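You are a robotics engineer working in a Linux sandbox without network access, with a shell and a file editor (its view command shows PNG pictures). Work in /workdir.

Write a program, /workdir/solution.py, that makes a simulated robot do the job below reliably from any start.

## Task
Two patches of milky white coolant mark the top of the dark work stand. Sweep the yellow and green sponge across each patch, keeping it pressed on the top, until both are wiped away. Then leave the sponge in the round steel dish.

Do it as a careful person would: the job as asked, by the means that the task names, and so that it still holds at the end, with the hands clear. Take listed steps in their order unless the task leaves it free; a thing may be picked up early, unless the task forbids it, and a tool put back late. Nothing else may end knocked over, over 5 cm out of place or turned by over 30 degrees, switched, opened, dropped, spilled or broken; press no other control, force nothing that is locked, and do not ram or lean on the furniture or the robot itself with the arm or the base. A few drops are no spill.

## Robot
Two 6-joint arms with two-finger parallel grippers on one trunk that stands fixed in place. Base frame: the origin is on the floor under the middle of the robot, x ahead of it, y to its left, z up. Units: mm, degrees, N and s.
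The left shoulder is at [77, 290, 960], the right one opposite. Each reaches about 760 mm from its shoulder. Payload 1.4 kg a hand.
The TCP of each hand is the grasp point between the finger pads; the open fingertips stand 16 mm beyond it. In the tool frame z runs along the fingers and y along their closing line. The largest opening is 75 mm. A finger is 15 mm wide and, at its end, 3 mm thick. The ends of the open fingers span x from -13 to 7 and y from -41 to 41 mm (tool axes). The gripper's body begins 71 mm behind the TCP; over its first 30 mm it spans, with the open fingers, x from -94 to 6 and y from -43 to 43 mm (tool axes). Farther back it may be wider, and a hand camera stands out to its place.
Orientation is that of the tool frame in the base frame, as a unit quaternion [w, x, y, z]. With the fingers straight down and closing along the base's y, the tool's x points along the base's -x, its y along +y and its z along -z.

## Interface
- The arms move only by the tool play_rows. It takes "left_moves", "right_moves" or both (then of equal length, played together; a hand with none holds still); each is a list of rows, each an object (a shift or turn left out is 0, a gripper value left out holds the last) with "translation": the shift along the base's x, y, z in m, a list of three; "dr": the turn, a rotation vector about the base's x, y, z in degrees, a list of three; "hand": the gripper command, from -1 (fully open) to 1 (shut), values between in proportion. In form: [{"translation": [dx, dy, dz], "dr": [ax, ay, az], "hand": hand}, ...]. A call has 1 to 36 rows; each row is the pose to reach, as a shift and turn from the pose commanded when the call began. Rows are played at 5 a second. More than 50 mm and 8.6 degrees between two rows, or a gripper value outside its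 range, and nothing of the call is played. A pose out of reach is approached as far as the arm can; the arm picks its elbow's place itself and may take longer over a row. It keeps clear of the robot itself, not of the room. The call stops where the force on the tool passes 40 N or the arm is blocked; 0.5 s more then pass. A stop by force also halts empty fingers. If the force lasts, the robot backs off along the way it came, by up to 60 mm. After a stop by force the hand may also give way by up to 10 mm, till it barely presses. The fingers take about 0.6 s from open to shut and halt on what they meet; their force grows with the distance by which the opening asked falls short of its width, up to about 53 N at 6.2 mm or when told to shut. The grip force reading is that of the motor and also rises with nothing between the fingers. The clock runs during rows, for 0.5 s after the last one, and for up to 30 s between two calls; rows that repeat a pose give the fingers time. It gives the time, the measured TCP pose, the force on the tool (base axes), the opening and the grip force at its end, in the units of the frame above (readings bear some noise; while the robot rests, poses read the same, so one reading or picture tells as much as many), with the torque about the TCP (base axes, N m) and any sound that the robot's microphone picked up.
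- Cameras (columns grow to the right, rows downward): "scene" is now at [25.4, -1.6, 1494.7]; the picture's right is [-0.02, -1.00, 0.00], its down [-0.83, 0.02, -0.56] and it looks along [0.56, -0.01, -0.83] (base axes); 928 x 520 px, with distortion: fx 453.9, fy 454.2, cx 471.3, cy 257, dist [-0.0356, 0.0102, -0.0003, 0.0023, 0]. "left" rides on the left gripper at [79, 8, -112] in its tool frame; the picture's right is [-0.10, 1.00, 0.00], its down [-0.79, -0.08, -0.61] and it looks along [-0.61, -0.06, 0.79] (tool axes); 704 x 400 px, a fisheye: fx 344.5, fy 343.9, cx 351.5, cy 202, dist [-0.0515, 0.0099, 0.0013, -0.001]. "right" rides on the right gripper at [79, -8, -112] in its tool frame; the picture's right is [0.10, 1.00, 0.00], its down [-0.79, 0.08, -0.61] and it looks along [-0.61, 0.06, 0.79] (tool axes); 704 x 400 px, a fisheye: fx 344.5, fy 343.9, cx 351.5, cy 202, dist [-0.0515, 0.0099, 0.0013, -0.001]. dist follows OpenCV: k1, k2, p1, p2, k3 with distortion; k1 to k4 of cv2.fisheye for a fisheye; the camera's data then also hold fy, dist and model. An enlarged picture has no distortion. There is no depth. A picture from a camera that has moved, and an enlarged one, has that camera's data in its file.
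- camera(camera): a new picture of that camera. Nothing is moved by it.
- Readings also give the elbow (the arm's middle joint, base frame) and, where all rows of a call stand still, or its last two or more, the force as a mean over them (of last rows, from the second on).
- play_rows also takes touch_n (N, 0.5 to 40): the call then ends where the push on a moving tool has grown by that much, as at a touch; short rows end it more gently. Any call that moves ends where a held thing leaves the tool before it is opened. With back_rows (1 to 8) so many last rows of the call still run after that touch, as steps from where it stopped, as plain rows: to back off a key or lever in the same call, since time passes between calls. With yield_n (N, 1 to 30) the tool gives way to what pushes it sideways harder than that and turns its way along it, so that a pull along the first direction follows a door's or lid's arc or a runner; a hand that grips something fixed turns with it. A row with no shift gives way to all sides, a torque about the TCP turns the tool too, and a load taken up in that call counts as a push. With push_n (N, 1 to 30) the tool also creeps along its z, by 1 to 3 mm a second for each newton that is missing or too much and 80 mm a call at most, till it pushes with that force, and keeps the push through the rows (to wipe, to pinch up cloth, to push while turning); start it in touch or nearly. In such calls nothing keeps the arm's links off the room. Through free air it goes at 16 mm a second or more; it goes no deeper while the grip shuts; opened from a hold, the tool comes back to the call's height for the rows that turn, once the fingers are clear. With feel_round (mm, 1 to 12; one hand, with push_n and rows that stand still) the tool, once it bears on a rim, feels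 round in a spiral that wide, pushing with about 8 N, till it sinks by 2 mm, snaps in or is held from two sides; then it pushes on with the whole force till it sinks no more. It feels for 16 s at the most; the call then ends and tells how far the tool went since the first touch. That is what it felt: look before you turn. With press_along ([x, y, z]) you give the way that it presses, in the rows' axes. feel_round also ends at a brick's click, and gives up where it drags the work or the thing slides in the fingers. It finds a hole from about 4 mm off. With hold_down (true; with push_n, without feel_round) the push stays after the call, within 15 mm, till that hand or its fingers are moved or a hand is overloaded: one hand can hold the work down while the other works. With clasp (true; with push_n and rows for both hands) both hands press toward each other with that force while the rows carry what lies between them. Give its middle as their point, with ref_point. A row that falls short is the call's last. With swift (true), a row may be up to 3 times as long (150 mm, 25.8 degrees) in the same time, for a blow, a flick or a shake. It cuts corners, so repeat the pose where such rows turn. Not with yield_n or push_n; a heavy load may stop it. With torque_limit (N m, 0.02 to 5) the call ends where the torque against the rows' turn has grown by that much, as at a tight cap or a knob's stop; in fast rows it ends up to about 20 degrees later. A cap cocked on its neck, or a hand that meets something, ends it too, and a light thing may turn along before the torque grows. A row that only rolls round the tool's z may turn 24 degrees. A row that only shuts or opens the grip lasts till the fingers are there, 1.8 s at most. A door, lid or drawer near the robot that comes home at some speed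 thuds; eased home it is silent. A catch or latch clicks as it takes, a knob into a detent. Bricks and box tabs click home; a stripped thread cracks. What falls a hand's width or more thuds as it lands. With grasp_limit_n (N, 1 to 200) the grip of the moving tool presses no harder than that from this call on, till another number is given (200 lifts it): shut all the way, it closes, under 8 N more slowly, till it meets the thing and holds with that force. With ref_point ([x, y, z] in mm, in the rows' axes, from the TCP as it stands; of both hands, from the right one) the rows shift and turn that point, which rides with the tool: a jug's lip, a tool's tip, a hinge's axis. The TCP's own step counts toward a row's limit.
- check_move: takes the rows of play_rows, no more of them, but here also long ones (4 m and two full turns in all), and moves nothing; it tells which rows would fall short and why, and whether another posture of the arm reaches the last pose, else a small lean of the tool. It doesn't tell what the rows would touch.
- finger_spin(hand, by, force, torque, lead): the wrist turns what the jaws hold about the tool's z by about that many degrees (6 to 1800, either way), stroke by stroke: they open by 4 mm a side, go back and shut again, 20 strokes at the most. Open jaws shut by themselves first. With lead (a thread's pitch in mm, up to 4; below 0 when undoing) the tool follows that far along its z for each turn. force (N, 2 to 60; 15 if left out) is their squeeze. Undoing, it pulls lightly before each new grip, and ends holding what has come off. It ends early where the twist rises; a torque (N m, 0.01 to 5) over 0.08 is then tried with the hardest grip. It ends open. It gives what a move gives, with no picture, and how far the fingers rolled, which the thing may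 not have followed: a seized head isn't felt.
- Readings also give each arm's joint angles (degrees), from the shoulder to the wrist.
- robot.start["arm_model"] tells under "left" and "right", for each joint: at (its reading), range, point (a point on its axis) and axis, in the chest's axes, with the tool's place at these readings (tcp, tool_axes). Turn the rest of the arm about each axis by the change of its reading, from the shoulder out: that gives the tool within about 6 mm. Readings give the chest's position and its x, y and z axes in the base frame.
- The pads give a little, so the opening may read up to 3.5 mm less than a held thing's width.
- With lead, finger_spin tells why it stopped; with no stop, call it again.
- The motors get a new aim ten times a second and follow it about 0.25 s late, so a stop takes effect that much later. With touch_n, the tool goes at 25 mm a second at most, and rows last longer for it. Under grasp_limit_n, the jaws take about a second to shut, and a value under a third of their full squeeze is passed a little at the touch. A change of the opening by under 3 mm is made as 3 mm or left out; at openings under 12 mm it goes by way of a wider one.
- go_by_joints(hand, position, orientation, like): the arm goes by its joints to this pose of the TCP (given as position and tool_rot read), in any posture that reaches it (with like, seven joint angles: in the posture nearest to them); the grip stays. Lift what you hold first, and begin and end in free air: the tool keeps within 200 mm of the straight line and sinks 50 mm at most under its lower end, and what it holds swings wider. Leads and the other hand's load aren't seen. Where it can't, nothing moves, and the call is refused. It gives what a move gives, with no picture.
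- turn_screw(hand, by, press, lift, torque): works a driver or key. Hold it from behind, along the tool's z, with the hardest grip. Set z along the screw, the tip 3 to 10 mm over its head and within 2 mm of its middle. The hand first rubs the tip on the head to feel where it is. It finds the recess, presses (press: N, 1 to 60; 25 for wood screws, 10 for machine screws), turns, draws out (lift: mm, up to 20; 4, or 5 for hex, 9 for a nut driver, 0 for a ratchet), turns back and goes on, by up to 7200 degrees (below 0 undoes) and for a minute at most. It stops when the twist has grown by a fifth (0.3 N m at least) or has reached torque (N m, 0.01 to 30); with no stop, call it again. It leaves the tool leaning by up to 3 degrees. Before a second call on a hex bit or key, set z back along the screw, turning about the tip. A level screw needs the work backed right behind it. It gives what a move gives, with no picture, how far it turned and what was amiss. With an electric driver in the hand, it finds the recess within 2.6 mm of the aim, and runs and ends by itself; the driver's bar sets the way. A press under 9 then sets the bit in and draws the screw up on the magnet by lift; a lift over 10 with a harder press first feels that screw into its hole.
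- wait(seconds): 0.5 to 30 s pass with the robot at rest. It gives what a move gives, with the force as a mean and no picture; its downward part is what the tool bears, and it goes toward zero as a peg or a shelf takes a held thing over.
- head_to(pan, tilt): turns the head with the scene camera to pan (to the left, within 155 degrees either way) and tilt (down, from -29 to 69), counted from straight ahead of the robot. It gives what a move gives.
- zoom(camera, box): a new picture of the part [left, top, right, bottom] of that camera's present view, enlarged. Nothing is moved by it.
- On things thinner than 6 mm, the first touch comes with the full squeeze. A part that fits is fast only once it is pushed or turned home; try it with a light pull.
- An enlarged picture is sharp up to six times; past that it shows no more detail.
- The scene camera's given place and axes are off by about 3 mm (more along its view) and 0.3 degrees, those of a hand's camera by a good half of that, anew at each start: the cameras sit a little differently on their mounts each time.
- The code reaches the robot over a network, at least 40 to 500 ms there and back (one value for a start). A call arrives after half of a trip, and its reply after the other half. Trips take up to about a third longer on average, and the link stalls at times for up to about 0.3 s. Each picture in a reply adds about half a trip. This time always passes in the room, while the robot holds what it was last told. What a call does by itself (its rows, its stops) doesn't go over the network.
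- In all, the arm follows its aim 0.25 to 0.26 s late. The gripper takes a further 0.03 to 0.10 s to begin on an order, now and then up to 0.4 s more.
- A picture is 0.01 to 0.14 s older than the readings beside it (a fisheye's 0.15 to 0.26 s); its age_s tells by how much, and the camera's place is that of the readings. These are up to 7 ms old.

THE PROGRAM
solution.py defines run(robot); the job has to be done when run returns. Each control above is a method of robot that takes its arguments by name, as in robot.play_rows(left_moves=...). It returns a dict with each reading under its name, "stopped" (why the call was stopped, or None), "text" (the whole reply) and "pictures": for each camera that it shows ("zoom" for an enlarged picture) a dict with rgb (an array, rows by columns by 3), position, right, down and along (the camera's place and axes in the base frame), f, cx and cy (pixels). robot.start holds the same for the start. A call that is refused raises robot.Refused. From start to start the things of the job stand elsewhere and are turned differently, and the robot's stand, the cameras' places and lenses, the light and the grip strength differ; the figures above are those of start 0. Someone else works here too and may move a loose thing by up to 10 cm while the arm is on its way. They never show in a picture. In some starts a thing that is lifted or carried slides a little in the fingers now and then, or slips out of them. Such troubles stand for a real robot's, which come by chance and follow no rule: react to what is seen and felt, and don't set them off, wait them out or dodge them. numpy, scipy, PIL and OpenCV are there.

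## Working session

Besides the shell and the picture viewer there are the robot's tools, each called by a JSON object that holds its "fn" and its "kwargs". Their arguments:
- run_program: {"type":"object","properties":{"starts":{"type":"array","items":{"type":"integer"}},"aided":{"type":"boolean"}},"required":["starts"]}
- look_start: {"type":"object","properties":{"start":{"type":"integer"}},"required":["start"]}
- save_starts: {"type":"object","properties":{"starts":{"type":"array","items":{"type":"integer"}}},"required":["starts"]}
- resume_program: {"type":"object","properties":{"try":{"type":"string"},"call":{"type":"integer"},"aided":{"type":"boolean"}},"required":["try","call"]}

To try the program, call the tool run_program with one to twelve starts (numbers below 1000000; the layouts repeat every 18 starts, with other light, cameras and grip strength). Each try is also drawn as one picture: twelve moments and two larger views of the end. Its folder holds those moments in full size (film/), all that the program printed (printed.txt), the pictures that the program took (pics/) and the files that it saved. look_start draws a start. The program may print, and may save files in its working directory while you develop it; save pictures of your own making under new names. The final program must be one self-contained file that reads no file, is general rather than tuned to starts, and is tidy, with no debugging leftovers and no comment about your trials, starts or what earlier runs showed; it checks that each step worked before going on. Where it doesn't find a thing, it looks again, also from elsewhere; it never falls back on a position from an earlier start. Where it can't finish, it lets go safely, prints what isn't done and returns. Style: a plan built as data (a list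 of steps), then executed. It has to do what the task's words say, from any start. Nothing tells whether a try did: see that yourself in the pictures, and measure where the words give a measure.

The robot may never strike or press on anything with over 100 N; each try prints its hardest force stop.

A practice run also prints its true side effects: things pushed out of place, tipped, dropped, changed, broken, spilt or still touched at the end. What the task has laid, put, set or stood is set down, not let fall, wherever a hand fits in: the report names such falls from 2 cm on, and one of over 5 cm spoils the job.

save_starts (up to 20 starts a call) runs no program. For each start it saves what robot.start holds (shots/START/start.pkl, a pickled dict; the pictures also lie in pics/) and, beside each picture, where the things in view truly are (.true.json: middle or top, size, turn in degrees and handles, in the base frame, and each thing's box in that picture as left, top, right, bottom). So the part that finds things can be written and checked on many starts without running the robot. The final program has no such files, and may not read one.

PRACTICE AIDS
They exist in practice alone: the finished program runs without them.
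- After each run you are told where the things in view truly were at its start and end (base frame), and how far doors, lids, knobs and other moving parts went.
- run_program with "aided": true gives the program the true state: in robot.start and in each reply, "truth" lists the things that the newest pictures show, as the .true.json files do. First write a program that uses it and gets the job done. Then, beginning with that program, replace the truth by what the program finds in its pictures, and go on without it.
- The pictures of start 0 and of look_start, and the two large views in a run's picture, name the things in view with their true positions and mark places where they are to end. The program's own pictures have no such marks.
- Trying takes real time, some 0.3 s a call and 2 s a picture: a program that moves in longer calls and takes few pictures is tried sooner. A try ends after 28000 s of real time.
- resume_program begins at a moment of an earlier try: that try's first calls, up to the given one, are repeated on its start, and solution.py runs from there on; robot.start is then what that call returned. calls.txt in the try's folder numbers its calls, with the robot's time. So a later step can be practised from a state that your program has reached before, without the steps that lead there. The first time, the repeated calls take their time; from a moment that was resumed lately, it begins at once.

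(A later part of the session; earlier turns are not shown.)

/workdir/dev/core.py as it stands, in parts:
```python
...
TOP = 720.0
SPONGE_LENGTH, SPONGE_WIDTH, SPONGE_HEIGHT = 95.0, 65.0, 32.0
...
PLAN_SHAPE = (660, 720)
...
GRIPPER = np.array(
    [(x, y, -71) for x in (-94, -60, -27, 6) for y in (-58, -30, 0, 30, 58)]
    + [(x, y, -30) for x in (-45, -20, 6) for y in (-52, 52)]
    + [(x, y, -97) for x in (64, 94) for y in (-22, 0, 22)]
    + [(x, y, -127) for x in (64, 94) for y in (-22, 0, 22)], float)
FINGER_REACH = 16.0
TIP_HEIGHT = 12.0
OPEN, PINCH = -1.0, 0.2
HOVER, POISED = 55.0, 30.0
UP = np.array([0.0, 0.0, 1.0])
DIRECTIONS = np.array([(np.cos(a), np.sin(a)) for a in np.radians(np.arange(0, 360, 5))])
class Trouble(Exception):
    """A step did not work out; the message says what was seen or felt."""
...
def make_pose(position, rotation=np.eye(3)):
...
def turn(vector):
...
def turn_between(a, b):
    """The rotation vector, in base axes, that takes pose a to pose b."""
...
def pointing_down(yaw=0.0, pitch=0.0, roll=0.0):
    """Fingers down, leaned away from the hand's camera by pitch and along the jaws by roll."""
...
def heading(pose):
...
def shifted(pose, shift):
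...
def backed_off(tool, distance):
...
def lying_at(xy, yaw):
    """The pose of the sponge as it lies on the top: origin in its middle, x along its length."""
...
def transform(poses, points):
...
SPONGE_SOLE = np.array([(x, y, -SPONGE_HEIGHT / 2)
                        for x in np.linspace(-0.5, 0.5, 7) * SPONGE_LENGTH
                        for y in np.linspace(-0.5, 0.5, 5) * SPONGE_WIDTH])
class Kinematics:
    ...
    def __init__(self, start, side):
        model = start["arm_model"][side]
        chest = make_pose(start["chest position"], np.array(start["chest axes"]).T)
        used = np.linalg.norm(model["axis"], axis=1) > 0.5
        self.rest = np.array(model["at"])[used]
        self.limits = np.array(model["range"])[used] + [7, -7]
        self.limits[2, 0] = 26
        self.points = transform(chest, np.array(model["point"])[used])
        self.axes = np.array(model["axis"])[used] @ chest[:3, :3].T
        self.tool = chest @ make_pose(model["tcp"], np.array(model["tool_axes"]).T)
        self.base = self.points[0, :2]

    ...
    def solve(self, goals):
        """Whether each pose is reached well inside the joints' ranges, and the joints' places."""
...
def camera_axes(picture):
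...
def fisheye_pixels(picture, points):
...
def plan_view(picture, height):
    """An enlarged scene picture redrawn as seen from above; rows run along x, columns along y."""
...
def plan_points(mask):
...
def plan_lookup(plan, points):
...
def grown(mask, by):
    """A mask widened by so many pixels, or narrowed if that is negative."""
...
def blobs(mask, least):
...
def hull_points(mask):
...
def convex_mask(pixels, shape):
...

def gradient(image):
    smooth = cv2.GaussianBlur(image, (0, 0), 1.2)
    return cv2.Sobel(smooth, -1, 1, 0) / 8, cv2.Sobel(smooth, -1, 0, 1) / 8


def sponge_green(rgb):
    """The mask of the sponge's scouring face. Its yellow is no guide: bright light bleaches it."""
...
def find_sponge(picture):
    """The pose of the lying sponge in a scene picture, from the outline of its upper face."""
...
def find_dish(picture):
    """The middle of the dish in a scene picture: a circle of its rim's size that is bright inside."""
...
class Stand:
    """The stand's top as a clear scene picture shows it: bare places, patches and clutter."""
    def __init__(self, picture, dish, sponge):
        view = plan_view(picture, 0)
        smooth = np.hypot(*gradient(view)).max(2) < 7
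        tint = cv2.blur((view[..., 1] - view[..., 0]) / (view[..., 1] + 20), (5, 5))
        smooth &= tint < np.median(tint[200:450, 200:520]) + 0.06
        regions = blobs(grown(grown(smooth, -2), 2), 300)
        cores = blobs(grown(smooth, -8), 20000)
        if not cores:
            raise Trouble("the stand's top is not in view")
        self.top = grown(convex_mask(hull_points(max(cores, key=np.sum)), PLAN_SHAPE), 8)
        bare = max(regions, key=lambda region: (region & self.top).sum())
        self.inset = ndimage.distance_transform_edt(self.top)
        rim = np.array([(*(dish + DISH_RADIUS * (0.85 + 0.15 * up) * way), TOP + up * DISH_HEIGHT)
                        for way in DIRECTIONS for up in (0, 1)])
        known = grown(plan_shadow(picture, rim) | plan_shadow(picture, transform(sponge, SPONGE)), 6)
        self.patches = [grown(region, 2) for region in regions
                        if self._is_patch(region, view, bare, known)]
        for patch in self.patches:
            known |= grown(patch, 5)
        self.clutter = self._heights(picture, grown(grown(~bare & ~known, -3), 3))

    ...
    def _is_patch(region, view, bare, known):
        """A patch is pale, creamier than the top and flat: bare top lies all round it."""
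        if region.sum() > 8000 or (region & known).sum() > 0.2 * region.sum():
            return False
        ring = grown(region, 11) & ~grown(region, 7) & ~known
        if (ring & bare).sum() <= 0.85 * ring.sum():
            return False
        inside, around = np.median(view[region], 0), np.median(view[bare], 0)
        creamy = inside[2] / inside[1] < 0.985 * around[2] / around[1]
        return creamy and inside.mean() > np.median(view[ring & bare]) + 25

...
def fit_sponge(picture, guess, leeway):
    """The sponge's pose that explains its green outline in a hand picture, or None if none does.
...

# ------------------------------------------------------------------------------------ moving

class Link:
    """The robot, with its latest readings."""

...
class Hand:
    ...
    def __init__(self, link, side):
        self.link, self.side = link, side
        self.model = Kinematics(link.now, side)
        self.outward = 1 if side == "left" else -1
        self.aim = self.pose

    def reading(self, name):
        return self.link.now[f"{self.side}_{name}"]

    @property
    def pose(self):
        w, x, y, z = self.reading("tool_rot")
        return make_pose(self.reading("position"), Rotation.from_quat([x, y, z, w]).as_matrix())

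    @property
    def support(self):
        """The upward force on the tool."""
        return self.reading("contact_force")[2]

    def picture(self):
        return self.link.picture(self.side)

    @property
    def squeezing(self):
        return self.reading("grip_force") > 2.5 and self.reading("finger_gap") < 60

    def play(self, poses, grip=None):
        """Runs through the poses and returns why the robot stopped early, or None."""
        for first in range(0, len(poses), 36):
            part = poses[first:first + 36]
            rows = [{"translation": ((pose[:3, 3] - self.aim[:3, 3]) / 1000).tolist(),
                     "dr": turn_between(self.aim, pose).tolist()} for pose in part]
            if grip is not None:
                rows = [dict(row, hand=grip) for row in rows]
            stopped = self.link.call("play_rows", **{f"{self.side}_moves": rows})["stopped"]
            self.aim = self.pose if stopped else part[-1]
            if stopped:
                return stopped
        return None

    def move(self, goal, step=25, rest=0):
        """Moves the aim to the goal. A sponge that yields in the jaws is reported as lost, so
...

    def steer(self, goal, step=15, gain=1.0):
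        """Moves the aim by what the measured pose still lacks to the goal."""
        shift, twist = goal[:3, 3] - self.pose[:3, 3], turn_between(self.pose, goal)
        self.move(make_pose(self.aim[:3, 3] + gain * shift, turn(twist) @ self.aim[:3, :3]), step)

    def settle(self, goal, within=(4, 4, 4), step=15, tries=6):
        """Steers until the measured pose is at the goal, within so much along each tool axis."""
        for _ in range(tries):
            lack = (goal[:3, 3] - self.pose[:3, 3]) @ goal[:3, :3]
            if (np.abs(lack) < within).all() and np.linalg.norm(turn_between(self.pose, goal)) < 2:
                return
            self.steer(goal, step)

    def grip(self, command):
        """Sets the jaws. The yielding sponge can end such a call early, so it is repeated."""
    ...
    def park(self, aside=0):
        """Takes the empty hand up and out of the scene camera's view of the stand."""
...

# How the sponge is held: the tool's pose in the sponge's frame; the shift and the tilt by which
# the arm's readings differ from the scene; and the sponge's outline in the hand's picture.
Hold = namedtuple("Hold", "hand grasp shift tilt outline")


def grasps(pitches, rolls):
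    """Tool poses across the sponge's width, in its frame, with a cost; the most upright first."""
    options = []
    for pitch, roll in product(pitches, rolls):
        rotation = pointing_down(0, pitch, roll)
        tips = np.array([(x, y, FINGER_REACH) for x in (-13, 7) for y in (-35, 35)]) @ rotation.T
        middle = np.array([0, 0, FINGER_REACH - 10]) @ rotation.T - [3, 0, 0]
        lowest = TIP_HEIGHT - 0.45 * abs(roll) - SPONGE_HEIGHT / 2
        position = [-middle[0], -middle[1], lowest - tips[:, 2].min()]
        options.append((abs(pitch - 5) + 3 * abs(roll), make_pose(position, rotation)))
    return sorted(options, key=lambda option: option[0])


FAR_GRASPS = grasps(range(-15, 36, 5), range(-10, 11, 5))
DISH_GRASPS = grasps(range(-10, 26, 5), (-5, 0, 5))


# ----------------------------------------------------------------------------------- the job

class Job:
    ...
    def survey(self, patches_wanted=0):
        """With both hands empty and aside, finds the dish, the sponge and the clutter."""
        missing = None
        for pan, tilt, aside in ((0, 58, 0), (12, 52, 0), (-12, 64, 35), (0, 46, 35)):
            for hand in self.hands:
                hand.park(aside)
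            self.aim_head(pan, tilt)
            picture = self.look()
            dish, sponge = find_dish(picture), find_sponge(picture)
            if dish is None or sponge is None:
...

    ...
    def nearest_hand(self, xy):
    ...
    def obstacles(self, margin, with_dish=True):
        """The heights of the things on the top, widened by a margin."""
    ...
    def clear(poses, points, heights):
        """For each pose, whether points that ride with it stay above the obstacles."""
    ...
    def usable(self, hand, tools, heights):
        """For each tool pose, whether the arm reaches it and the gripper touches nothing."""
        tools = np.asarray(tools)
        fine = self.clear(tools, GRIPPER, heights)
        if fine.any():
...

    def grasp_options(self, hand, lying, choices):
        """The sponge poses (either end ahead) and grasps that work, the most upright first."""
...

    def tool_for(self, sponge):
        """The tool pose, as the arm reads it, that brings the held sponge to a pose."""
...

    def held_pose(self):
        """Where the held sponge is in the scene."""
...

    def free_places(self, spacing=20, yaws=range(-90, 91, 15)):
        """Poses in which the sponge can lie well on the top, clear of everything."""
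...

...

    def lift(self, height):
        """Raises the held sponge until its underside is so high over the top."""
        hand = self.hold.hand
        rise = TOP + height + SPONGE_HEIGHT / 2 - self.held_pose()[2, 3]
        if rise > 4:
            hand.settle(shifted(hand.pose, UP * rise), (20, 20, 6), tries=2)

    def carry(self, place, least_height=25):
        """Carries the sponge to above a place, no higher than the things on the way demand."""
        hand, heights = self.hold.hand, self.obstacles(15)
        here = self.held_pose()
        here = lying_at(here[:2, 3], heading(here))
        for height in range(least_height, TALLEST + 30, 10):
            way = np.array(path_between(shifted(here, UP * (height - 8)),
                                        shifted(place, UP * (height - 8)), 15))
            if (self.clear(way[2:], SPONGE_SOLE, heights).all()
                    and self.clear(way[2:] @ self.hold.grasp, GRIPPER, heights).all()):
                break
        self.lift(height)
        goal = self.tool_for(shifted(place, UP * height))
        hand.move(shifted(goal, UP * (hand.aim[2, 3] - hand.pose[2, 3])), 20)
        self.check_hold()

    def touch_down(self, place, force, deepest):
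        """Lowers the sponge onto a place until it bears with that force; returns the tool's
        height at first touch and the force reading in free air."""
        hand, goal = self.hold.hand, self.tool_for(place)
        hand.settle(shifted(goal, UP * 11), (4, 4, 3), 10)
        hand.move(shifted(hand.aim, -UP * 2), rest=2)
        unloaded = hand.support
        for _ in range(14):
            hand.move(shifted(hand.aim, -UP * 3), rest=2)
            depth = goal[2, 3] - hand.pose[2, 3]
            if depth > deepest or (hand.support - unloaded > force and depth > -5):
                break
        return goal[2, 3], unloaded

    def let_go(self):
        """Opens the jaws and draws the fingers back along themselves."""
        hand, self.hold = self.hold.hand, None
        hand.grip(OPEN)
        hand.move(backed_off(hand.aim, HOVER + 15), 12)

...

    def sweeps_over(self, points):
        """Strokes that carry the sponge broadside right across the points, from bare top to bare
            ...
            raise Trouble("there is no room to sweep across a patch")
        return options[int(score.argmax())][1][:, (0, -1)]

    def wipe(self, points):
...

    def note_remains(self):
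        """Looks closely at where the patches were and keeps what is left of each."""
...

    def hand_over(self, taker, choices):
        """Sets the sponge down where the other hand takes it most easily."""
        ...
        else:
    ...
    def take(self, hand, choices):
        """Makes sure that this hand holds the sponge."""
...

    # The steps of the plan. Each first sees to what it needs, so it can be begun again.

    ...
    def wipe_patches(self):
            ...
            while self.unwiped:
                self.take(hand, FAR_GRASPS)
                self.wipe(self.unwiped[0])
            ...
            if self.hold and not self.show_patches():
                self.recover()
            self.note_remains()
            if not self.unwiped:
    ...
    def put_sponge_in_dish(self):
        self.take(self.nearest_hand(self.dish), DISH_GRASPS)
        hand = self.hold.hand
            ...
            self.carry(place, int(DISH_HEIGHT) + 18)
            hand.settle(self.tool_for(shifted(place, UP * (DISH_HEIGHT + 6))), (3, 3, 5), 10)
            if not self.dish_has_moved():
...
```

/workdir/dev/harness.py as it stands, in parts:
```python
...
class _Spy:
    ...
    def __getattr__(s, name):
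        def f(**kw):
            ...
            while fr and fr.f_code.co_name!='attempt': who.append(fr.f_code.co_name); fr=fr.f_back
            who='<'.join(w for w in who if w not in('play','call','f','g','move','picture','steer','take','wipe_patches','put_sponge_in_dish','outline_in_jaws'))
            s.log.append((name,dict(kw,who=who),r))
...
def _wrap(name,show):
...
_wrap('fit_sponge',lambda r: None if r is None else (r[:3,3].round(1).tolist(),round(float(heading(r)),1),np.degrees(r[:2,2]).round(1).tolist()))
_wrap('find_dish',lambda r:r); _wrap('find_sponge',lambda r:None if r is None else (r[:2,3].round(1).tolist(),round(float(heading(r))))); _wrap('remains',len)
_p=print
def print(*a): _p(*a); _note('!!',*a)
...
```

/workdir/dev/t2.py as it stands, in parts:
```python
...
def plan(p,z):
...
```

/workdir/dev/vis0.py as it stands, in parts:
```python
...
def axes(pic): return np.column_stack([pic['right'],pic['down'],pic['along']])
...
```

```bash
cd /workdir && cp dev/core.py dev/core_v1.py && python - <<'EOF'
s=open('dev/core.py').read()
def rep(a,b,cnt=1):
    global s
    assert s.count(a)>=1,a
    assert cnt==0 or s.count(a)==cnt,(a,s.count(a))
    s=s.replace(a,b)
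def between(a,b,new):
    global s
    i=s.index(a); j=s.index(b,i)
    s=s[:i]+new+s[j:]

rep('''FINGER_REACH = 16.0
TIP_HEIGHT = 12.0
OPEN, PINCH = -1.0, 0.2
HOVER, POISED = 55.0, 30.0
''','''FINGERTIP = np.array([7.0, 0.0, 16.0])
TIP_HEIGHT = 12.0
OPEN, PINCH, SHUT = -1.0, 0.2, 0.9

# Stages of the way down to a grasp, as distances from it along the fingers.
HOVER, POISED, ENTERED = 55.0, 31.0, 11.0

''')
rep("self.limits[2, 0] = 26","self.limits[2, 0] = 24")
rep('''def gradient(image):
    smooth = cv2.GaussianBlur(image, (0, 0), 1.2)
    return cv2.Sobel(smooth, -1, 1, 0) / 8, cv2.Sobel(smooth, -1, 0, 1) / 8
''','''def gradient(image, blur=1.2):
    smooth = cv2.GaussianBlur(image, (0, 0), blur)
    return cv2.Sobel(smooth, -1, 1, 0) / 8, cv2.Sobel(smooth, -1, 0, 1) / 8


def sharpness(image):
    """The strength of crisp edges; the soft borders of shadows and glare hardly count."""
    return np.hypot(*gradient(image)) - np.hypot(*gradient(image, 4))
''')
between("        view = plan_view(picture, 0)\n        smooth = np.hypot","        rim = np.array([(*(dish",'''        view = plan_view(picture, 0)
        smooth = ~grown(sharpness(view).max(2) > 4, 1)
        tint = cv2.blur((view[..., 1] - view[..., 0]) / (view[..., 1] + 20), (5, 5))
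        cores = blobs(grown(smooth & (tint < np.median(tint[200:450, 200:520]) + 0.06), -8), 20000)
        if not cores:
            raise Trouble("the stand's top is not in view")
        outline = cv2.boxPoints(cv2.minAreaRect(hull_points(max(cores, key=np.sum))))
        top = grown(convex_mask(outline, PLAN_SHAPE), 8)
        self.inset = ndimage.distance_transform_edt(top)
        regions = blobs(grown(grown(smooth, -2), 2), 300)
        bare = max(regions, key=lambda region: (region & top).sum())
''')
rep("grown(grown(~bare & ~known, -3), 3))","grown(grown(~bare & ~known, -3), 2))")
rep('''

# ------------------------------------------------------------------------------------ moving
''','''

def find_fingertip(picture, expected):
    """How many pixels from the expected one the shut fingers end, dark against the sponge's face."""
    column, row = np.rint(expected).astype(int)
    window = picture["rgb"][row - 16:row + 20, column - 24:column + 25]
    dark = ~sponge_green(window) & (window[..., 1] < np.median(window[:5, :, 1]))
    for finger in blobs(grown(grown(dark, -2), 2), 100):
        rows, columns = np.nonzero(finger)
        end = rows < rows.min() + 6
        miss = np.array([column - 24 + columns[end].mean(), row - 16 + rows.min()]) - expected
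        if finger[-1].any() and end.sum() < 130 and np.abs(miss).max() < 12:
            return miss
    return None


def find_sponge_end(picture, jaws):
    """The row of a hand picture in which the green face ends that runs out from the jaws."""
    column, row = np.rint(jaws).astype(int)
    green = sponge_green(picture["rgb"])[:row, column - 20:column + 20].mean(1) > 0.4
    runs = blobs(grown(grown(green[:, None], 3), -3), 25)
    return int(max(runs, key=np.sum).argmax()) if runs else None


# ------------------------------------------------------------------------------------ moving
''')
rep('''        self.aim = self.pose

    def reading''','''        self.aim = self.pose
        self.camera_error = None

    def reading''')
rep('''    def picture(self):
        return self.link.picture(self.side)

    @property
    def squeezing(self):
        return self.reading("grip_force") > 2.5 and self.reading("finger_gap") < 60
''','''    @property
    def squeezing(self):
        return self.reading("grip_force") > 2.5 and 15 < self.reading("finger_gap") < 60

    def picture(self):
        picture = self.link.picture(self.side)
        if self.camera_error is None:
            return picture
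        return dict(picture, position=picture["position"] - camera_axes(picture) @ self.camera_error)

    def pixel_of(self, picture, point):
        """Where a point of the tool frame lies in this hand's picture."""
        return fisheye_pixels(picture, transform(self.pose, np.array([point], float)))[0]

    def calibrate_camera(self):
        """Over the sponge, learns from the shut fingers how far the camera sits off its place."""
        self.grip(SHUT)
        picture = self.picture()
        miss = find_fingertip(picture, self.pixel_of(picture, FINGERTIP))
        if miss is not None:
            reach = np.linalg.norm(transform(self.pose, FINGERTIP[None]) - picture["position"])
            self.camera_error = np.r_[miss, 0] * reach / picture["f"]
        self.grip(OPEN)
''')
rep('''    def steer(self, goal, step=15, gain=1.0):
        """Moves the aim by what the measured pose still lacks to the goal."""
        shift, twist = goal[:3, 3] - self.pose[:3, 3], turn_between(self.pose, goal)
        self.move(make_pose(self.aim[:3, 3] + gain * shift, turn(twist) @ self.aim[:3, :3]), step)

    def settle(self, goal, within=(4, 4, 4), step=15, tries=6):
        """Steers until the measured pose is at the goal, within so much along each tool axis."""
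        for _ in range(tries):
            lack = (goal[:3, 3] - self.pose[:3, 3]) @ goal[:3, :3]
            if (np.abs(lack) < within).all() and np.linalg.norm(turn_between(self.pose, goal)) < 2:
                return
            self.steer(goal, step)
''','''    def lack(self, goal):
        """What the measured position lacks to a goal, along the goal's tool axes."""
        return (goal - self.pose)[:3, 3] @ goal[:3, :3]

    def settle(self, goal, within, tries=6):
        """Shifts the aim until the measured pose is at the goal, within so much along each axis."""
        for _ in range(tries):
            twist = turn_between(self.pose, goal)
            if (np.abs(self.lack(goal)) < within).all() and np.linalg.norm(twist) < 2:
                return
            self.move(make_pose((self.aim + goal - self.pose)[:3, 3],
                                turn(twist) @ self.aim[:3, :3]), 12)

    def creep(self, goal):
        """Goes along the fingers to the goal in short steps, each only while the jaws are centred:
        over a longer way the joints' friction would lead them astray."""
        for _ in range(30):
            ahead, across, deeper = self.lack(goal)
            if deeper < 1.5:
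                return
            step = [ahead * (abs(ahead) > 4), across, min(deeper, 4) * (abs(across) < 1.5)]
            self.move(shifted(self.aim, goal[:3, :3] @ step))
        raise Trouble(f"the {self.side} hand does not get down to the sponge")

    def lower(self, level, force, deepest):
        """Lowers the tool near a level until it bears with that force or is so far below it;
        returns the force reading in free air."""
        self.move(shifted(self.aim, -UP * 2), rest=2)
        unloaded = self.support
        for _ in range(20):
            self.move(shifted(self.aim, -UP * 3), rest=2)
            depth = level - self.pose[2, 3]
            if depth > deepest or (self.support - unloaded > force and depth > -7):
                break
        return unloaded
''')
between("# How the sponge is held:","# ----------------------------------------------------------------------------------- the job",'''# How the sponge is held: the tool's pose in the sponge's frame; the shift and the tilt by which
# the arm's readings differ from the scene; and the row where the sponge ends in the hand's picture.
Hold = namedtuple("Hold", "hand grasp shift tilt end")


def grasp_leaning(pitch, roll):
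    """The tool's pose, in the sponge's frame, with the jaws across the middle of its width."""
    rotation = pointing_down(0, pitch, roll)
    tips = np.array([(x, y, FINGERTIP[2]) for x in (-13, 7) for y in (-35, 35)]) @ rotation.T
    middle = np.array([0, 0, FINGERTIP[2] - 10]) @ rotation.T - [3, 0, 0]
    lowest = TIP_HEIGHT - 0.45 * abs(roll) - SPONGE_HEIGHT / 2
    return make_pose([-middle[0], -middle[1], lowest - tips[:, 2].min()], rotation)


# The most upright grasps come first.
GRASPS = [grasp_leaning(*lean) for lean in sorted(
    product(range(-5, 21, 5), (0, -4, 4)), key=lambda lean: abs(lean[0] - 5) + 3 * abs(lean[1]))]


''')
between("    def grasp_options(self","    def tool_for(self",'''    def best_grasp(self, hand, lying):
        """The most upright grasp that works on any of these sponge poses, and the poses (with
        either end ahead) on which it does; None if there is no such grasp."""
        heights = self.obstacles(10)
        lying = np.array([pose @ make_pose(np.zeros(3), turn(UP * half))
                          for pose in lying for half in (0, 180)]).reshape(-1, 4, 4)
        for grasp in GRASPS:
            fine = self.usable(hand, lying @ grasp, heights)
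            fine[fine] = self.usable(hand, lying[fine] @ backed_off(grasp, HOVER), heights)
            if fine.any():
                return grasp, lying[fine]
        return None

''')
between("    def free_places(self","    def lift(self",'''    def free_places(self):
        """Poses in which the held sponge can be set down well on the top, clear of everything."""
        grid = np.zeros(PLAN_SHAPE, bool)
        grid[::20, ::20] = True
        places = np.array([lying_at(xy, yaw) for yaw in range(-90, 91, 15)
                           for xy in plan_points(grid & (self.stand.inset > 75))])
        places = places[self.clear(places, SPONGE_SOLE, self.obstacles(22))]
        heights = self.obstacles(15)
        for height in (0, 40):
            tools = [self.tool_for(shifted(place, UP * height)) for place in places]
            places = places[self.usable(self.hold.hand, tools, heights)]
        if not len(places):
            raise Trouble("there is no free place for the sponge")
        return places

    def efforts(self, places):
        """How far each place is from the held sponge, a degree of turn counting as a millimetre."""
        here = self.held_pose()
        return np.array([np.linalg.norm((place - here)[:2, 3]) + abs(heading(place) - heading(here))
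                         for place in places])

    # Handling the sponge.

    @staticmethod
    def approach(hand, tool):
        """Brings the empty hand over the clutter and down to a pose near the sponge."""
        inward = np.r_[hand.model.base - tool[:2, 3], 0]
        hand.move(shifted(tool, 70 * UP + 40 * inward / np.linalg.norm(inward)), 35)
        hand.move(tool)

    @staticmethod
    def sight(hand, expected, leeway):
        """The sponge's pose by the hand's camera; it has to lie about as expected."""
        sponge = fit_sponge(hand.picture(), expected, leeway + 8)
        if (sponge is None or np.linalg.norm((sponge - expected)[:3, 3]) > leeway
                or abs(heading(np.linalg.inv(expected) @ sponge)) > 15):
            raise Trouble("the sponge does not lie as it was seen")
        return sponge

    def line_up(self, hand, sponge, grasp):
        """Lowers the open jaws round the sponge by the hand's camera; returns the sponge's pose."""
        sponge = self.sight(hand, sponge, 32)
        hand.settle(backed_off(sponge @ grasp, POISED), (4, 3, 3))
        if hand.camera_error is None:
            hand.calibrate_camera()
        for distance in (POISED - 4, ENTERED, 0):
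            sponge = self.sight(hand, sponge, 12)
            hand.creep(backed_off(sponge @ grasp, distance))
        return self.sight(hand, sponge, 12)

    @staticmethod
    def sponge_end(hand):
        picture = hand.picture()
        end = find_sponge_end(picture, hand.pixel_of(picture, (12, 0, 0)))
        if end is None or not hand.squeezing:
            raise Trouble("the sponge is not between the jaws")
        return end

    def pick_up(self, hand):
        """Takes the sponge from where the last survey saw it; False if the jaws do not reach it."""
        found = self.best_grasp(hand, [self.sponge])
        if found is None:
            return False
        grasp, (planned, *_) = found
        self.approach(hand, backed_off(planned @ grasp, HOVER))
        sponge = self.line_up(hand, planned, grasp)
        hand.grip(PINCH)
        self.hold = Hold(hand, np.linalg.inv(sponge) @ hand.pose, (sponge - planned)[:3, 3],
                         sponge[:3, :3] @ turn(-UP * heading(sponge)), self.sponge_end(hand))
        self.lift(25)
        self.check_hold()
        return True

    def draw_nearer(self, hand):
        """Presses the fingertips on the sponge and slides it to where the jaws can take it;
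        False if there is no way to do so."""
        outward = self.sponge[:2, 3] - hand.model.base
        bearing = np.degrees(np.arctan2(outward[1], outward[0]))
        leans = [pointing_down(bearing, pitch) for pitch in range(10, 56, 5)]
        face = self.sponge[:3, 3] + turn(UP * bearing) @ [8, 0, SPONGE_HEIGHT / 2]
        tools = [make_pose(face - lean @ FINGERTIP, lean) for lean in leans]
        fine = self.usable(hand, [shifted(tool, UP * 28) for tool in tools], self.obstacles(10))
        if not fine.any():
            return False
        tool, heights, ends = tools[int(fine.argmax())], self.obstacles(4), []
        for distance, veer in product((50, 75, 100, 130), (0, -25, 25, -50, 50)):
            shift = turn(UP * (bearing + veer)) @ [-distance, 0, 0]
            way = [shifted(self.sponge, part * shift) for part in (0.4, 0.6, 0.8, 1.0)]
            if (self.clear(way, SPONGE_SOLE, heights).all()
                    and self.clear([shifted(tool, shift)], GRIPPER, heights).all()
                    and plan_lookup(self.stand.inset, way[-1][:3, 3]) > 70):
                ends.append(way[-1])
        found = self.best_grasp(hand, ends)
        if found is None:
            return False
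        self.approach(hand, shifted(tool, UP * 28))
        tool = shifted(tool, (self.sight(hand, self.sponge, 32) - self.sponge)[:3, 3])
        hand.grip(PINCH)
        hand.settle(shifted(tool, UP * 11), (4, 4, 4))
        hand.lower(tool[2, 3], force=3.0, deepest=4)
        shift = (found[1][0] - self.sponge)[:3, 3]
        hand.move(shifted(hand.aim, shift * (1 + 15 / np.linalg.norm(shift))), 8, rest=1)
        hand.move(shifted(hand.aim, UP * 50), 10)
        hand.grip(OPEN)
        return True

    def check_hold(self):
        """Makes sure that the sponge still sits in the jaws as it did."""
        before, end = self.hold.end, self.sponge_end(self.hold.hand)
        if abs(end - before) > 20:
            self.hold = self.hold._replace(end=end)
            raise Trouble("the sponge has shifted in the jaws")

''')
between("    def touch_down(self","    def sweeps_over(self",'''    def touch_down(self, place, force, deepest):
        """Lowers the sponge onto a place; returns the force reading in free air."""
        hand, goal = self.hold.hand, self.tool_for(place)
        hand.settle(shifted(goal, UP * 11), (4, 4, 3))
        return hand.lower(goal[2, 3], force, deepest)

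    def set_down(self, place):
        """Sets the sponge on a place, opens the jaws and draws the fingers back along themselves."""
        self.touch_down(place, force=2.0, deepest=4)
        hand, self.hold = self.hold.hand, None
        hand.grip(OPEN)
        hand.move(backed_off(hand.aim, HOVER + 15), 12)

''')
rep('''        return options[int(score.argmax())][1][:, (0, -1)]
''','''        lanes = options[int(score.argmax())][1][:, (0, -1)]
        return lanes[:, np.argsort(-plan_lookup(self.stand.inset, lanes[0, :, :3, 3]))]
''')
between("        hand = self.hold.hand\n        contact, unloaded","    def note_remains(self",'''        hand = self.hold.hand
        unloaded = self.touch_down(lanes[0, 0], force=4.5, deepest=10)
        level, lag, presses = hand.aim[2, 3], np.zeros((2, 3)), []
        for lane, end in product((0, 1, 2, 0), (1, 0)):
            goal = self.tool_for(lanes[lane, end])
            aim = shifted(goal, lag[end])
            aim[2, 3] = level
            hand.move(aim, 13, rest=2)
            if not hand.squeezing:
                raise Trouble("the sponge has slipped out of the jaws")
            lag[end, :2] = np.clip((aim - hand.pose)[:2, 3], -25, 25)
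            presses.append(hand.support - unloaded)
            press, depth = np.mean(presses[-2:]), (goal - hand.pose)[2, 3]
            if press > 7 or depth > 12:
                level += 2
            elif press < 3 and depth < 9:
                level -= 2
        self.lift(25)
        self.check_hold()

    def show_patches(self):
        """Holds the sponge over a place from which the arm hides no patch; False if there is none."""
        hand, eye = self.hold.hand, self.scene["position"]
        places = self.free_places()
        tools = np.array([self.tool_for(shifted(place, UP * 25)) for place in places])
        joints = hand.model.solve(tools)[1]
        links = [(joints[:, a] + s * (joints[:, b] - joints[:, a]))[:, None]
                 for a, b in ((1, 2), (2, 3), (3, 5)) for s in np.linspace(0, 1, 5)]
        gripper = [transform(tools, GRIPPER), transform(places, SPONGE_SOLE) + UP * 25]
        distance = ndimage.distance_transform_edt(sum(self.patches) == 0)
        view = np.full(len(places), 35.0)
        for parts, radius in ((links, 50), (gripper, 8)):
            points = np.concatenate(parts, 1)
            scale = (eye[2] - TOP) / (eye[2] - points[..., 2])
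            shadow = eye[:2] + scale[..., None] * (points[..., :2] - eye[:2])
            view = np.minimum(view, (plan_lookup(distance, shadow) - radius * scale).min(1))
        best = int(np.argmax(view - self.efforts(places) / 20))
        if view[best] > 12:
            self.carry(places[best])
        return view[best] > 12

''')
between("    def hand_over(self","    # The steps of the plan.",'''    def hand_over(self, taker):
        """Sets the sponge down in the midst of the places where the other hand takes it best."""
        found = self.best_grasp(taker, self.free_places())
        if found is None:
            raise Trouble("there is no place that both hands reach")
        good = [place for place in found[1] if abs(heading(place)) < 91]
        spots = np.array([(*place[:2, 3], heading(place)) for place in good])
        place = good[int(np.linalg.norm(spots - spots.mean(0), axis=1).argmin())]
        self.carry(place)
        self.set_down(place)

    def fetch(self, hand):
        """Gets the sponge into this hand, with the other one's help if need be."""
        helpers = sorted(self.hands, key=lambda other: other is not hand)
        for _ in range(5):
            if self.hold and self.hold.hand is hand:
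                return
            if self.hold:
                self.hand_over(hand)
            self.survey()
            if not any(self.pick_up(helper) or self.draw_nearer(helper) for helper in helpers):
                break
        raise Trouble("the sponge lies out of reach")

    def recover(self):
        """Sets the sponge down on a free place if it is held, opens the jaws and clears the hands."""
        if self.hold and self.hold.hand.squeezing:
            places = self.free_places()
            place = places[int(self.efforts(places).argmin())]
            self.carry(place)
            self.set_down(place)
        self.hold = None
        for hand in self.hands:
            if hand.reading("finger_gap") < 70:
                hand.grip(OPEN)
            if hand.pose[2, 3] < TOP + 60:
                hand.move(backed_off(hand.pose, HOVER), 12)
            hand.park()

''')
rep('''        for hand in self.hands:
            if hand.reading("finger_gap") < 70:
                hand.grip(OPEN)
        self.survey(patches_wanted=2)''','''        self.recover()
        self.survey(patches_wanted=2)''')
rep("self.take(hand, FAR_GRASPS)","self.fetch(hand)")
rep("self.take(self.nearest_hand(self.dish), DISH_GRASPS)","self.fetch(self.nearest_hand(self.dish))")
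rep("(3, 3, 5), 10)","(3, 3, 5))")
rep("hand.settle(shifted(hand.pose, UP * rise), (20, 20, 6), tries=2)","hand.settle(shifted(hand.pose, UP * rise), (20, 20, 6), tries=2)")
rep('''        tools = np.asarray(tools)
        fine = self.clear''','''        tools = np.reshape(tools, (-1, 4, 4))
        fine = self.clear''')
open('dev/core.py','w').write(s)
h=open('dev/harness.py').read()
h=h.replace("_wrap('remains',len)","_wrap('remains',len); _wrap('find_fingertip',lambda r:r); _wrap('find_sponge_end',lambda r:r)")
h=h.replace("'steer','take',","'fetch','<genexpr>','sponge_end',")
open('dev/harness.py','w').write(h)
t=open('dev/t3.py').read().replace("(S.top,","(S.inset>0,"); open('dev/t3.py','w').write(t)
EOF
python dev/t3.py 008_start4:6,83 008_start17 007_start17 006_start1 006_start3 006_start6 007_start4
```

```text
(no output)
```

View /workdir/view/a.jpg

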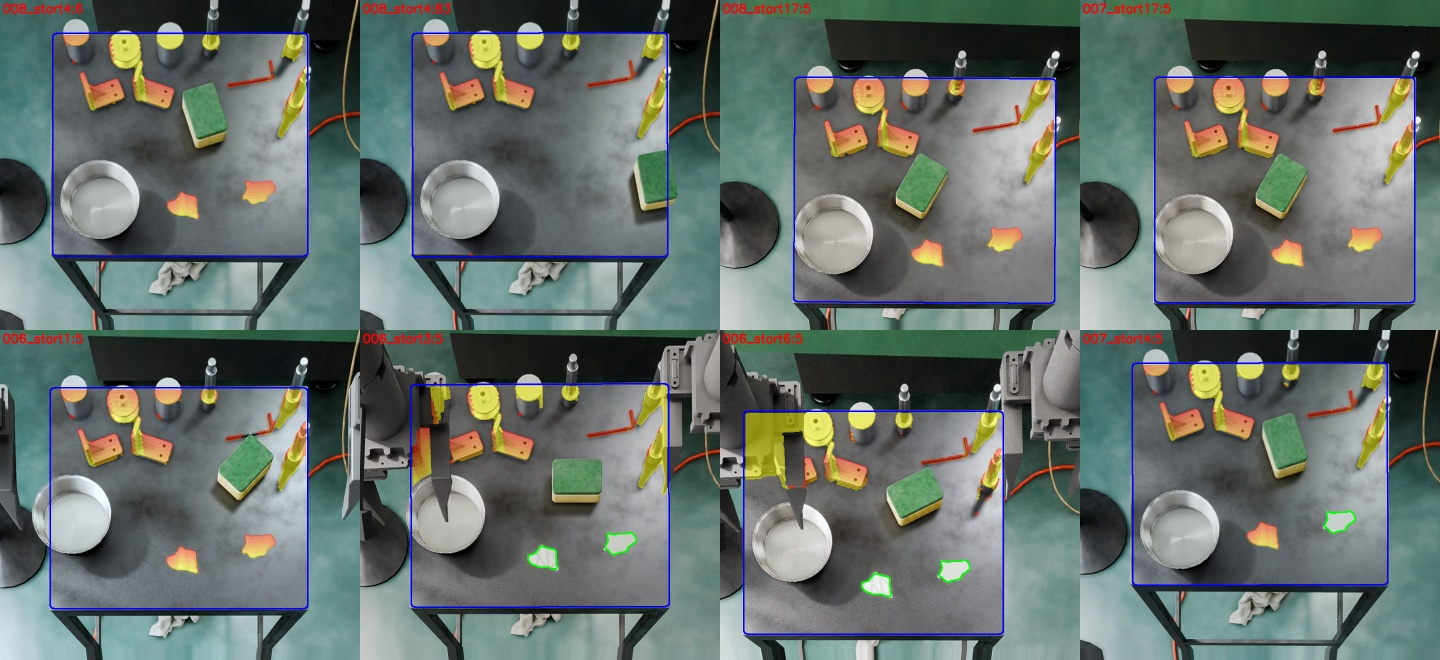

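```bash
cd /workdir && python - <<'EOF'
s=open('dev/core.py').read()
def rep(a,b):
    global s
    assert s.count(a)==1,a
    s=s.replace(a,b)
rep("regions = blobs(grown(grown(smooth, -2), 2), 300)\n        bare = max(regions, key=lambda region: (region & top).sum())","regions = blobs(grown(grown(smooth & top, -2), 2), 200)\n        bare = max(regions, key=np.sum)")
rep("self.patches = [grown(region, 2) for","self.patches = [grown(region, 5) for")
rep("known |= grown(patch, 5)","known |= grown(patch, 8)")
rep("ring = grown(region, 11) & ~grown(region, 7) & ~known","ring = grown(region, 18) & ~grown(region, 12) & ~known")
rep("<= 0.85 * ring.sum()","<= 0.8 * ring.sum()")
open('dev/core.py','w').write(s)
EOF
python dev/t3.py 008_start4:6,83 008_start17 007_start17 006_start1 006_start3 006_start6 007_start4; cat dev/core.py dev/harness.py > solution.py
```

```text
(no output)
```

View /workdir/view/a.jpg

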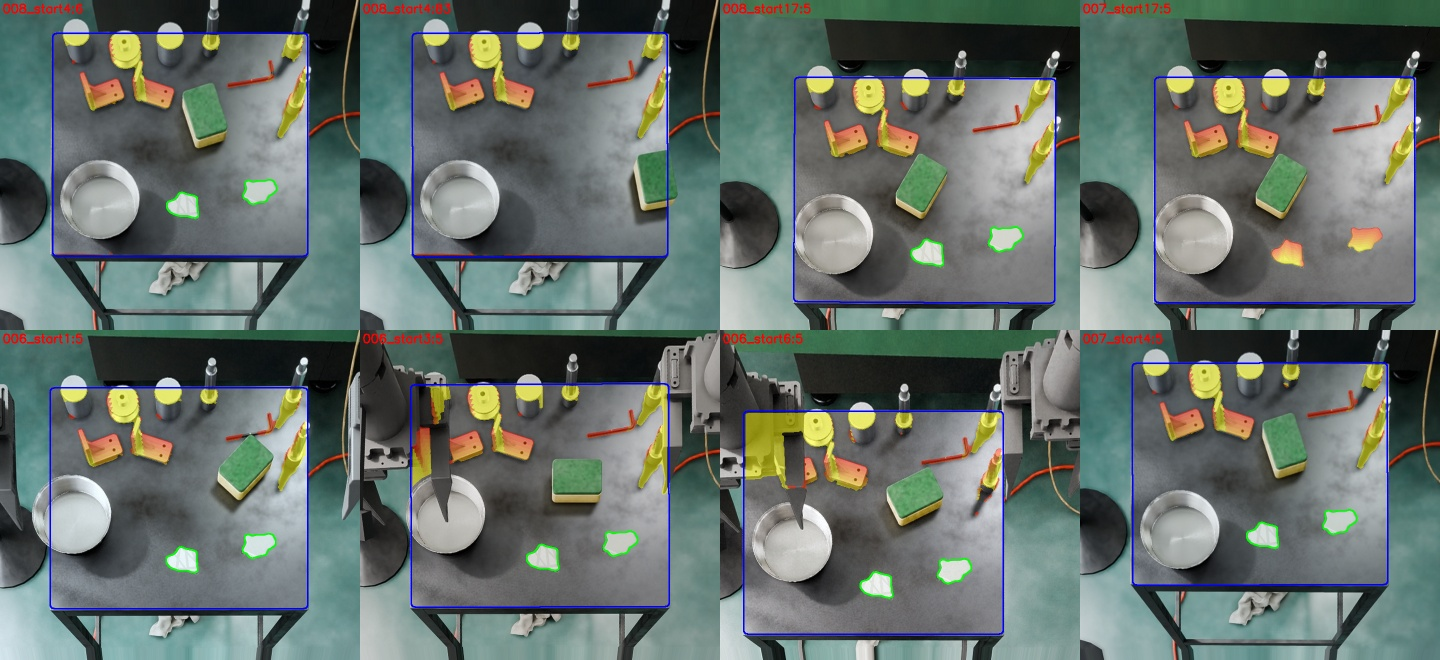

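```bash
cd /workdir && cat > dev/t8.py <<'EOF'
import sys; sys.path.insert(0,'dev')
import core
from core import *
import pickle
orig=Stand._is_patch
def spy(region,view,bare,known):
    r=orig(region,view,bare,known)
    if region.sum()<=8000 and (region&known).sum()<=0.2*region.sum():
        ring=grown(region,18)&~grown(region,12)&~known
        fr=(ring&bare).sum()/max(1,ring.sum())
        if fr>0.45:
            inside,around=np.median(view[region],0),np.median(view[bare],0); loc=np.median(view[ring&bare],0)
            print('   ',r,plan_points(region).mean(0).round(),region.sum(),'ring %.2f'%fr,inside.round(),around.round(),loc.round(),'cream %.3f'%(inside[2]/inside[1]/(around[2]/around[1])))
    return r
Stand._is_patch=staticmethod(spy)
for d in sys.argv[1:]:
    log=pickle.load(open(f'runs/{d}/log.pkl','rb')); p=next(l for l in log if l[0]=='zoom')[2]['pictures']['zoom']
    print(d); Stand(p,find_dish(p),find_sponge(p))
EOF
python dev/t8.py 008_start4 008_start17 007_start17 006_start0 006_start1 006_start2 006_start3 006_start5 006_start6 006_start7
```

```text
008_start4
    True [448.  -9.] 1554 ring 1.00 [213. 220. 218.] [ 95. 101. 104.] [90. 96. 97.] cream 0.967
    True [ 477. -159.] 1596 ring 1.00 [200. 208. 204.] [ 95. 101. 104.] [133. 140. 142.] cream 0.959
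    False [ 623. -218.] 604 ring 0.85 [42. 47. 50.] [ 95. 101. 104.] [176. 183. 185.] cream 1.032
    False [672.  47.] 1531 ring 0.82 [179. 186. 187.] [ 95. 101. 104.] [76. 80. 81.] cream 0.986
    False [673. 143.] 1147 ring 0.81 [175. 182. 184.] [ 95. 101. 104.] [73. 78. 80.] cream 0.987
    False [768. 110.] 1781 ring 0.47 [190. 197. 198.] [ 95. 101. 104.] [84. 89. 90.] cream 0.984
    False [ 753. -223.] 249 ring 0.72 [61. 66. 70.] [ 95. 101. 104.] [138. 145. 147.] cream 1.033
    False [781.  19.] 1091 ring 0.55 [190. 196. 198.] [ 95. 101. 104.] [75. 80. 82.] cream 0.986
    False [784. 208.] 793 ring 0.53 [191. 198. 200.] [ 95. 101. 104.] [76. 80. 82.] cream 0.986
008_start17
    True [352. -58.] 1611 ring 1.00 [226. 226. 220.] [114. 113. 113.] [106. 105. 103.] cream 0.980
    True [ 383. -211.] 1641 ring 1.00 [213. 214. 206.] [114. 113. 113.] [138. 138. 138.] cream 0.968
    False [ 533. -271.] 559 ring 0.82 [60. 61. 61.] [114. 113. 113.] [192. 191. 192.] cream 1.010
    False [578.  -4.] 1321 ring 0.71 [197. 196. 194.] [114. 113. 113.] [93. 92. 89.] cream 0.994
    False [580.  99.] 1388 ring 0.81 [191. 191. 188.] [114. 113. 113.] [90. 89. 87.] cream 0.990
    False [ 643. -263.] 290 ring 0.63 [58. 60. 60.] [114. 113. 113.] [198. 198. 199.] cream 1.002
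    False [677.  62.] 1896 ring 0.52 [206. 205. 202.] [114. 113. 113.] [102. 101.  97.] cream 0.990
    False [ 664. -275.] 257 ring 0.63 [68. 68. 69.] [114. 113. 113.] [185. 185. 186.] cream 1.013
    False [690. -32.] 1327 ring 0.57 [205. 205. 203.] [114. 113. 113.] [98. 98. 95.] cream 0.995
    False [693. 160.] 1103 ring 0.56 [204. 204. 201.] [114. 113. 113.] [92. 90. 86.] cream 0.990
007_start17
    False [352. -58.] 1623 ring 1.00 [226. 226. 220.] [112. 115. 111.] [105. 104. 103.] cream 1.013
    False [ 382. -211.] 1639 ring 1.00 [213. 214. 206.] [112. 115. 111.] [137. 137. 138.] cream 1.001
    False [ 531. -270.] 590 ring 0.83 [58. 59. 60.] [112. 115. 111.] [191. 191. 192.] cream 1.042
    False [581.   2.] 1683 ring 0.87 [192. 192. 190.] [112. 115. 111.] [91. 89. 87.] cream 1.027
    False [580.  95.] 1160 ring 0.77 [192. 192. 189.] [112. 115. 111.] [90. 89. 86.] cream 1.024
    False [ 653. -270.] 572 ring 0.70 [56. 58. 58.] [112. 115. 111.] [194. 194. 195.] cream 1.032
    False [677.  62.] 1883 ring 0.52 [205. 205. 201.] [112. 115. 111.] [102. 100.  96.] cream 1.023
    False [690. -32.] 1372 ring 0.58 [205. 205. 202.] [112. 115. 111.] [98. 97. 96.] cream 1.028
    False [693. 160.] 1108 ring 0.55 [204. 204. 201.] [112. 115. 111.] [92. 90. 85.] cream 1.024
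006_start0
    True [451.  -8.] 1508 ring 1.00 [229. 232. 227.] [105. 108. 109.] [102. 105. 104.] cream 0.973
    False [ 480. -155.] 1391 ring 0.80 [224. 228. 222.] [105. 108. 109.] [146. 149. 149.] cream 0.968
    False [ 569. -187.] 4105 ring 0.66 [74. 76. 76.] [105. 108. 109.] [172. 175. 174.] cream 1.003
    False [ 586. -235.] 309 ring 0.46 [81. 83. 85.] [105. 108. 109.] [193. 194. 194.] cream 1.016
    False [677.  48.] 1515 ring 0.80 [201. 204. 205.] [105. 108. 109.] [87. 90. 91.] cream 0.997
    False [680. 139.] 897 ring 0.65 [198. 202. 202.] [105. 108. 109.] [84. 87. 88.] cream 0.995
    False [774. 112.] 1784 ring 0.47 [214. 216. 216.] [105. 108. 109.] [95. 98. 99.] cream 0.994
    False [787.  21.] 1084 ring 0.55 [212. 214. 214.] [105. 108. 109.] [87. 90. 92.] cream 0.995
006_start1
    True [399.  -7.] 1328 ring 1.00 [230. 243. 245.] [106. 114. 118.] [106. 113. 117.] cream 0.978
    True [ 429. -158.] 1577 ring 1.00 [214. 227. 227.] [106. 114. 118.] [135. 145. 149.] cream 0.967
    False [ 578. -216.] 604 ring 0.83 [41. 45. 47.] [106. 114. 118.] [191. 202. 208.] cream 1.010
    False [623.  50.] 1444 ring 0.79 [194. 206. 211.] [106. 114. 118.] [86. 92. 95.] cream 0.994
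    False [622. 146.] 1158 ring 0.83 [190. 201. 206.] [106. 114. 118.] [85. 91. 93.] cream 0.992
    False [ 695. -213.] 587 ring 0.70 [55. 63. 66.] [106. 114. 118.] [171. 183. 187.] cream 1.016
    False [718. 114.] 1850 ring 0.49 [207. 218. 223.] [106. 114. 118.] [ 93.  99. 101.] cream 0.991
    False [731.  24.] 1148 ring 0.57 [206. 218. 224.] [106. 114. 118.] [89. 95. 97.] cream 0.994
    False [734. 212.] 944 ring 0.55 [207. 218. 224.] [106. 114. 118.] [84. 89. 91.] cream 0.994
006_start2
    True [353.  -9.] 1562 ring 1.00 [233. 229. 220.] [110. 107. 107.] [103. 100.  98.] cream 0.966
    True [ 384. -159.] 1597 ring 1.00 [218. 215. 205.] [110. 107. 107.] [132. 130. 131.] cream 0.957
    False [577.  49.] 1460 ring 0.77 [200. 196. 192.] [110. 107. 107.] [91. 88. 87.] cream 0.985
    False [ 642. -209.] 272 ring 0.62 [57. 59. 59.] [110. 107. 107.] [191. 187. 187.] cream 1.005
    False [ 663. -222.] 228 ring 0.62 [71. 70. 70.] [110. 107. 107.] [179. 177. 176.] cream 1.008
    False [686.  22.] 1288 ring 0.58 [212. 207. 203.] [110. 107. 107.] [92. 90. 88.] cream 0.984
006_start3
    True [403.  -9.] 1595 ring 1.00 [213. 214. 209.] [103. 102. 102.] [102. 101. 101.] cream 0.974
    True [ 434. -160.] 1633 ring 1.00 [200. 202. 196.] [103. 102. 102.] [133. 133. 136.] cream 0.965
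    False [595. 235.] 1989 ring 0.57 [100.  99.  97.] [103. 102. 102.] [54. 52. 51.] cream 0.974
    False [ 583. -220.] 599 ring 0.70 [50. 51. 52.] [103. 102. 102.] [178. 179. 181.] cream 1.017
    False [628.  49.] 1505 ring 0.83 [183. 183. 182.] [103. 102. 102.] [84. 83. 83.] cream 0.991
    False [628. 146.] 1212 ring 0.93 [179. 179. 178.] [103. 102. 102.] [79. 78. 76.] cream 0.988
    False [ 704. -218.] 595 ring 0.56 [52. 54. 54.] [103. 102. 102.] [161. 162. 164.] cream 1.002
    False [725. 113.] 1918 ring 0.49 [193. 193. 191.] [103. 102. 102.] [93. 93. 90.] cream 0.985
    False [738.  21.] 1192 ring 0.51 [193. 193. 192.] [103. 102. 102.] [89. 89. 88.] cream 0.992
006_start5
    True [351.  -7.] 1267 ring 1.00 [243. 249. 248.] [110. 116. 120.] [100. 105. 108.] cream 0.962
    True [ 381. -159.] 1593 ring 1.00 [224. 232. 228.] [110. 116. 120.] [133. 140. 144.] cream 0.951
    False [576.  55.] 1767 ring 0.69 [198. 205. 208.] [110. 116. 120.] [91. 94. 98.] cream 0.982
    False [683.  24.] 1252 ring 0.58 [218. 223. 226.] [110. 116. 120.] [ 93.  97. 100.] cream 0.979
006_start6
    True [349.  44.] 1501 ring 1.00 [234. 237. 234.] [111. 111. 112.] [101.  99.  98.] cream 0.980
    True [ 379. -108.] 1622 ring 1.00 [222. 225. 220.] [111. 111. 112.] [130. 130. 134.] cream 0.969
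    False [574. 101.] 1503 ring 0.79 [203. 204. 206.] [111. 111. 112.] [97. 96. 96.] cream 0.997
    False [583. 179.] 281 ring 0.88 [204. 206. 206.] [111. 111. 112.] [90. 89. 87.] cream 0.993
    False [ 646. -165.] 568 ring 0.68 [58. 61. 61.] [111. 111. 112.] [177. 180. 184.] cream 0.997
    False [683.  76.] 1273 ring 0.57 [215. 217. 218.] [111. 111. 112.] [101.  99.  99.] cream 0.996
006_start7
    False [405.  43.] 1549 ring 1.00 [230. 237. 231.] [112. 116. 114.] [103. 104. 101.] cream 0.989
    False [ 435. -108.] 1598 ring 1.00 [226. 234. 227.] [112. 116. 114.] [139. 143. 145.] cream 0.986
    False [ 588. -142.] 4571 ring 0.64 [78. 79. 76.] [112. 116. 114.] [163. 169. 172.] cream 0.983
    False [630. 100.] 1460 ring 0.75 [205. 210. 209.] [112. 116. 114.] [99. 99. 98.] cream 1.009
    False [639. 178.] 267 ring 0.61 [208. 213. 212.] [112. 116. 114.] [94. 95. 92.] cream 1.007
    False [740.  76.] 1143 ring 0.57 [216. 222. 220.] [112. 116. 114.] [ 99. 100.  98.] cream 1.010
```

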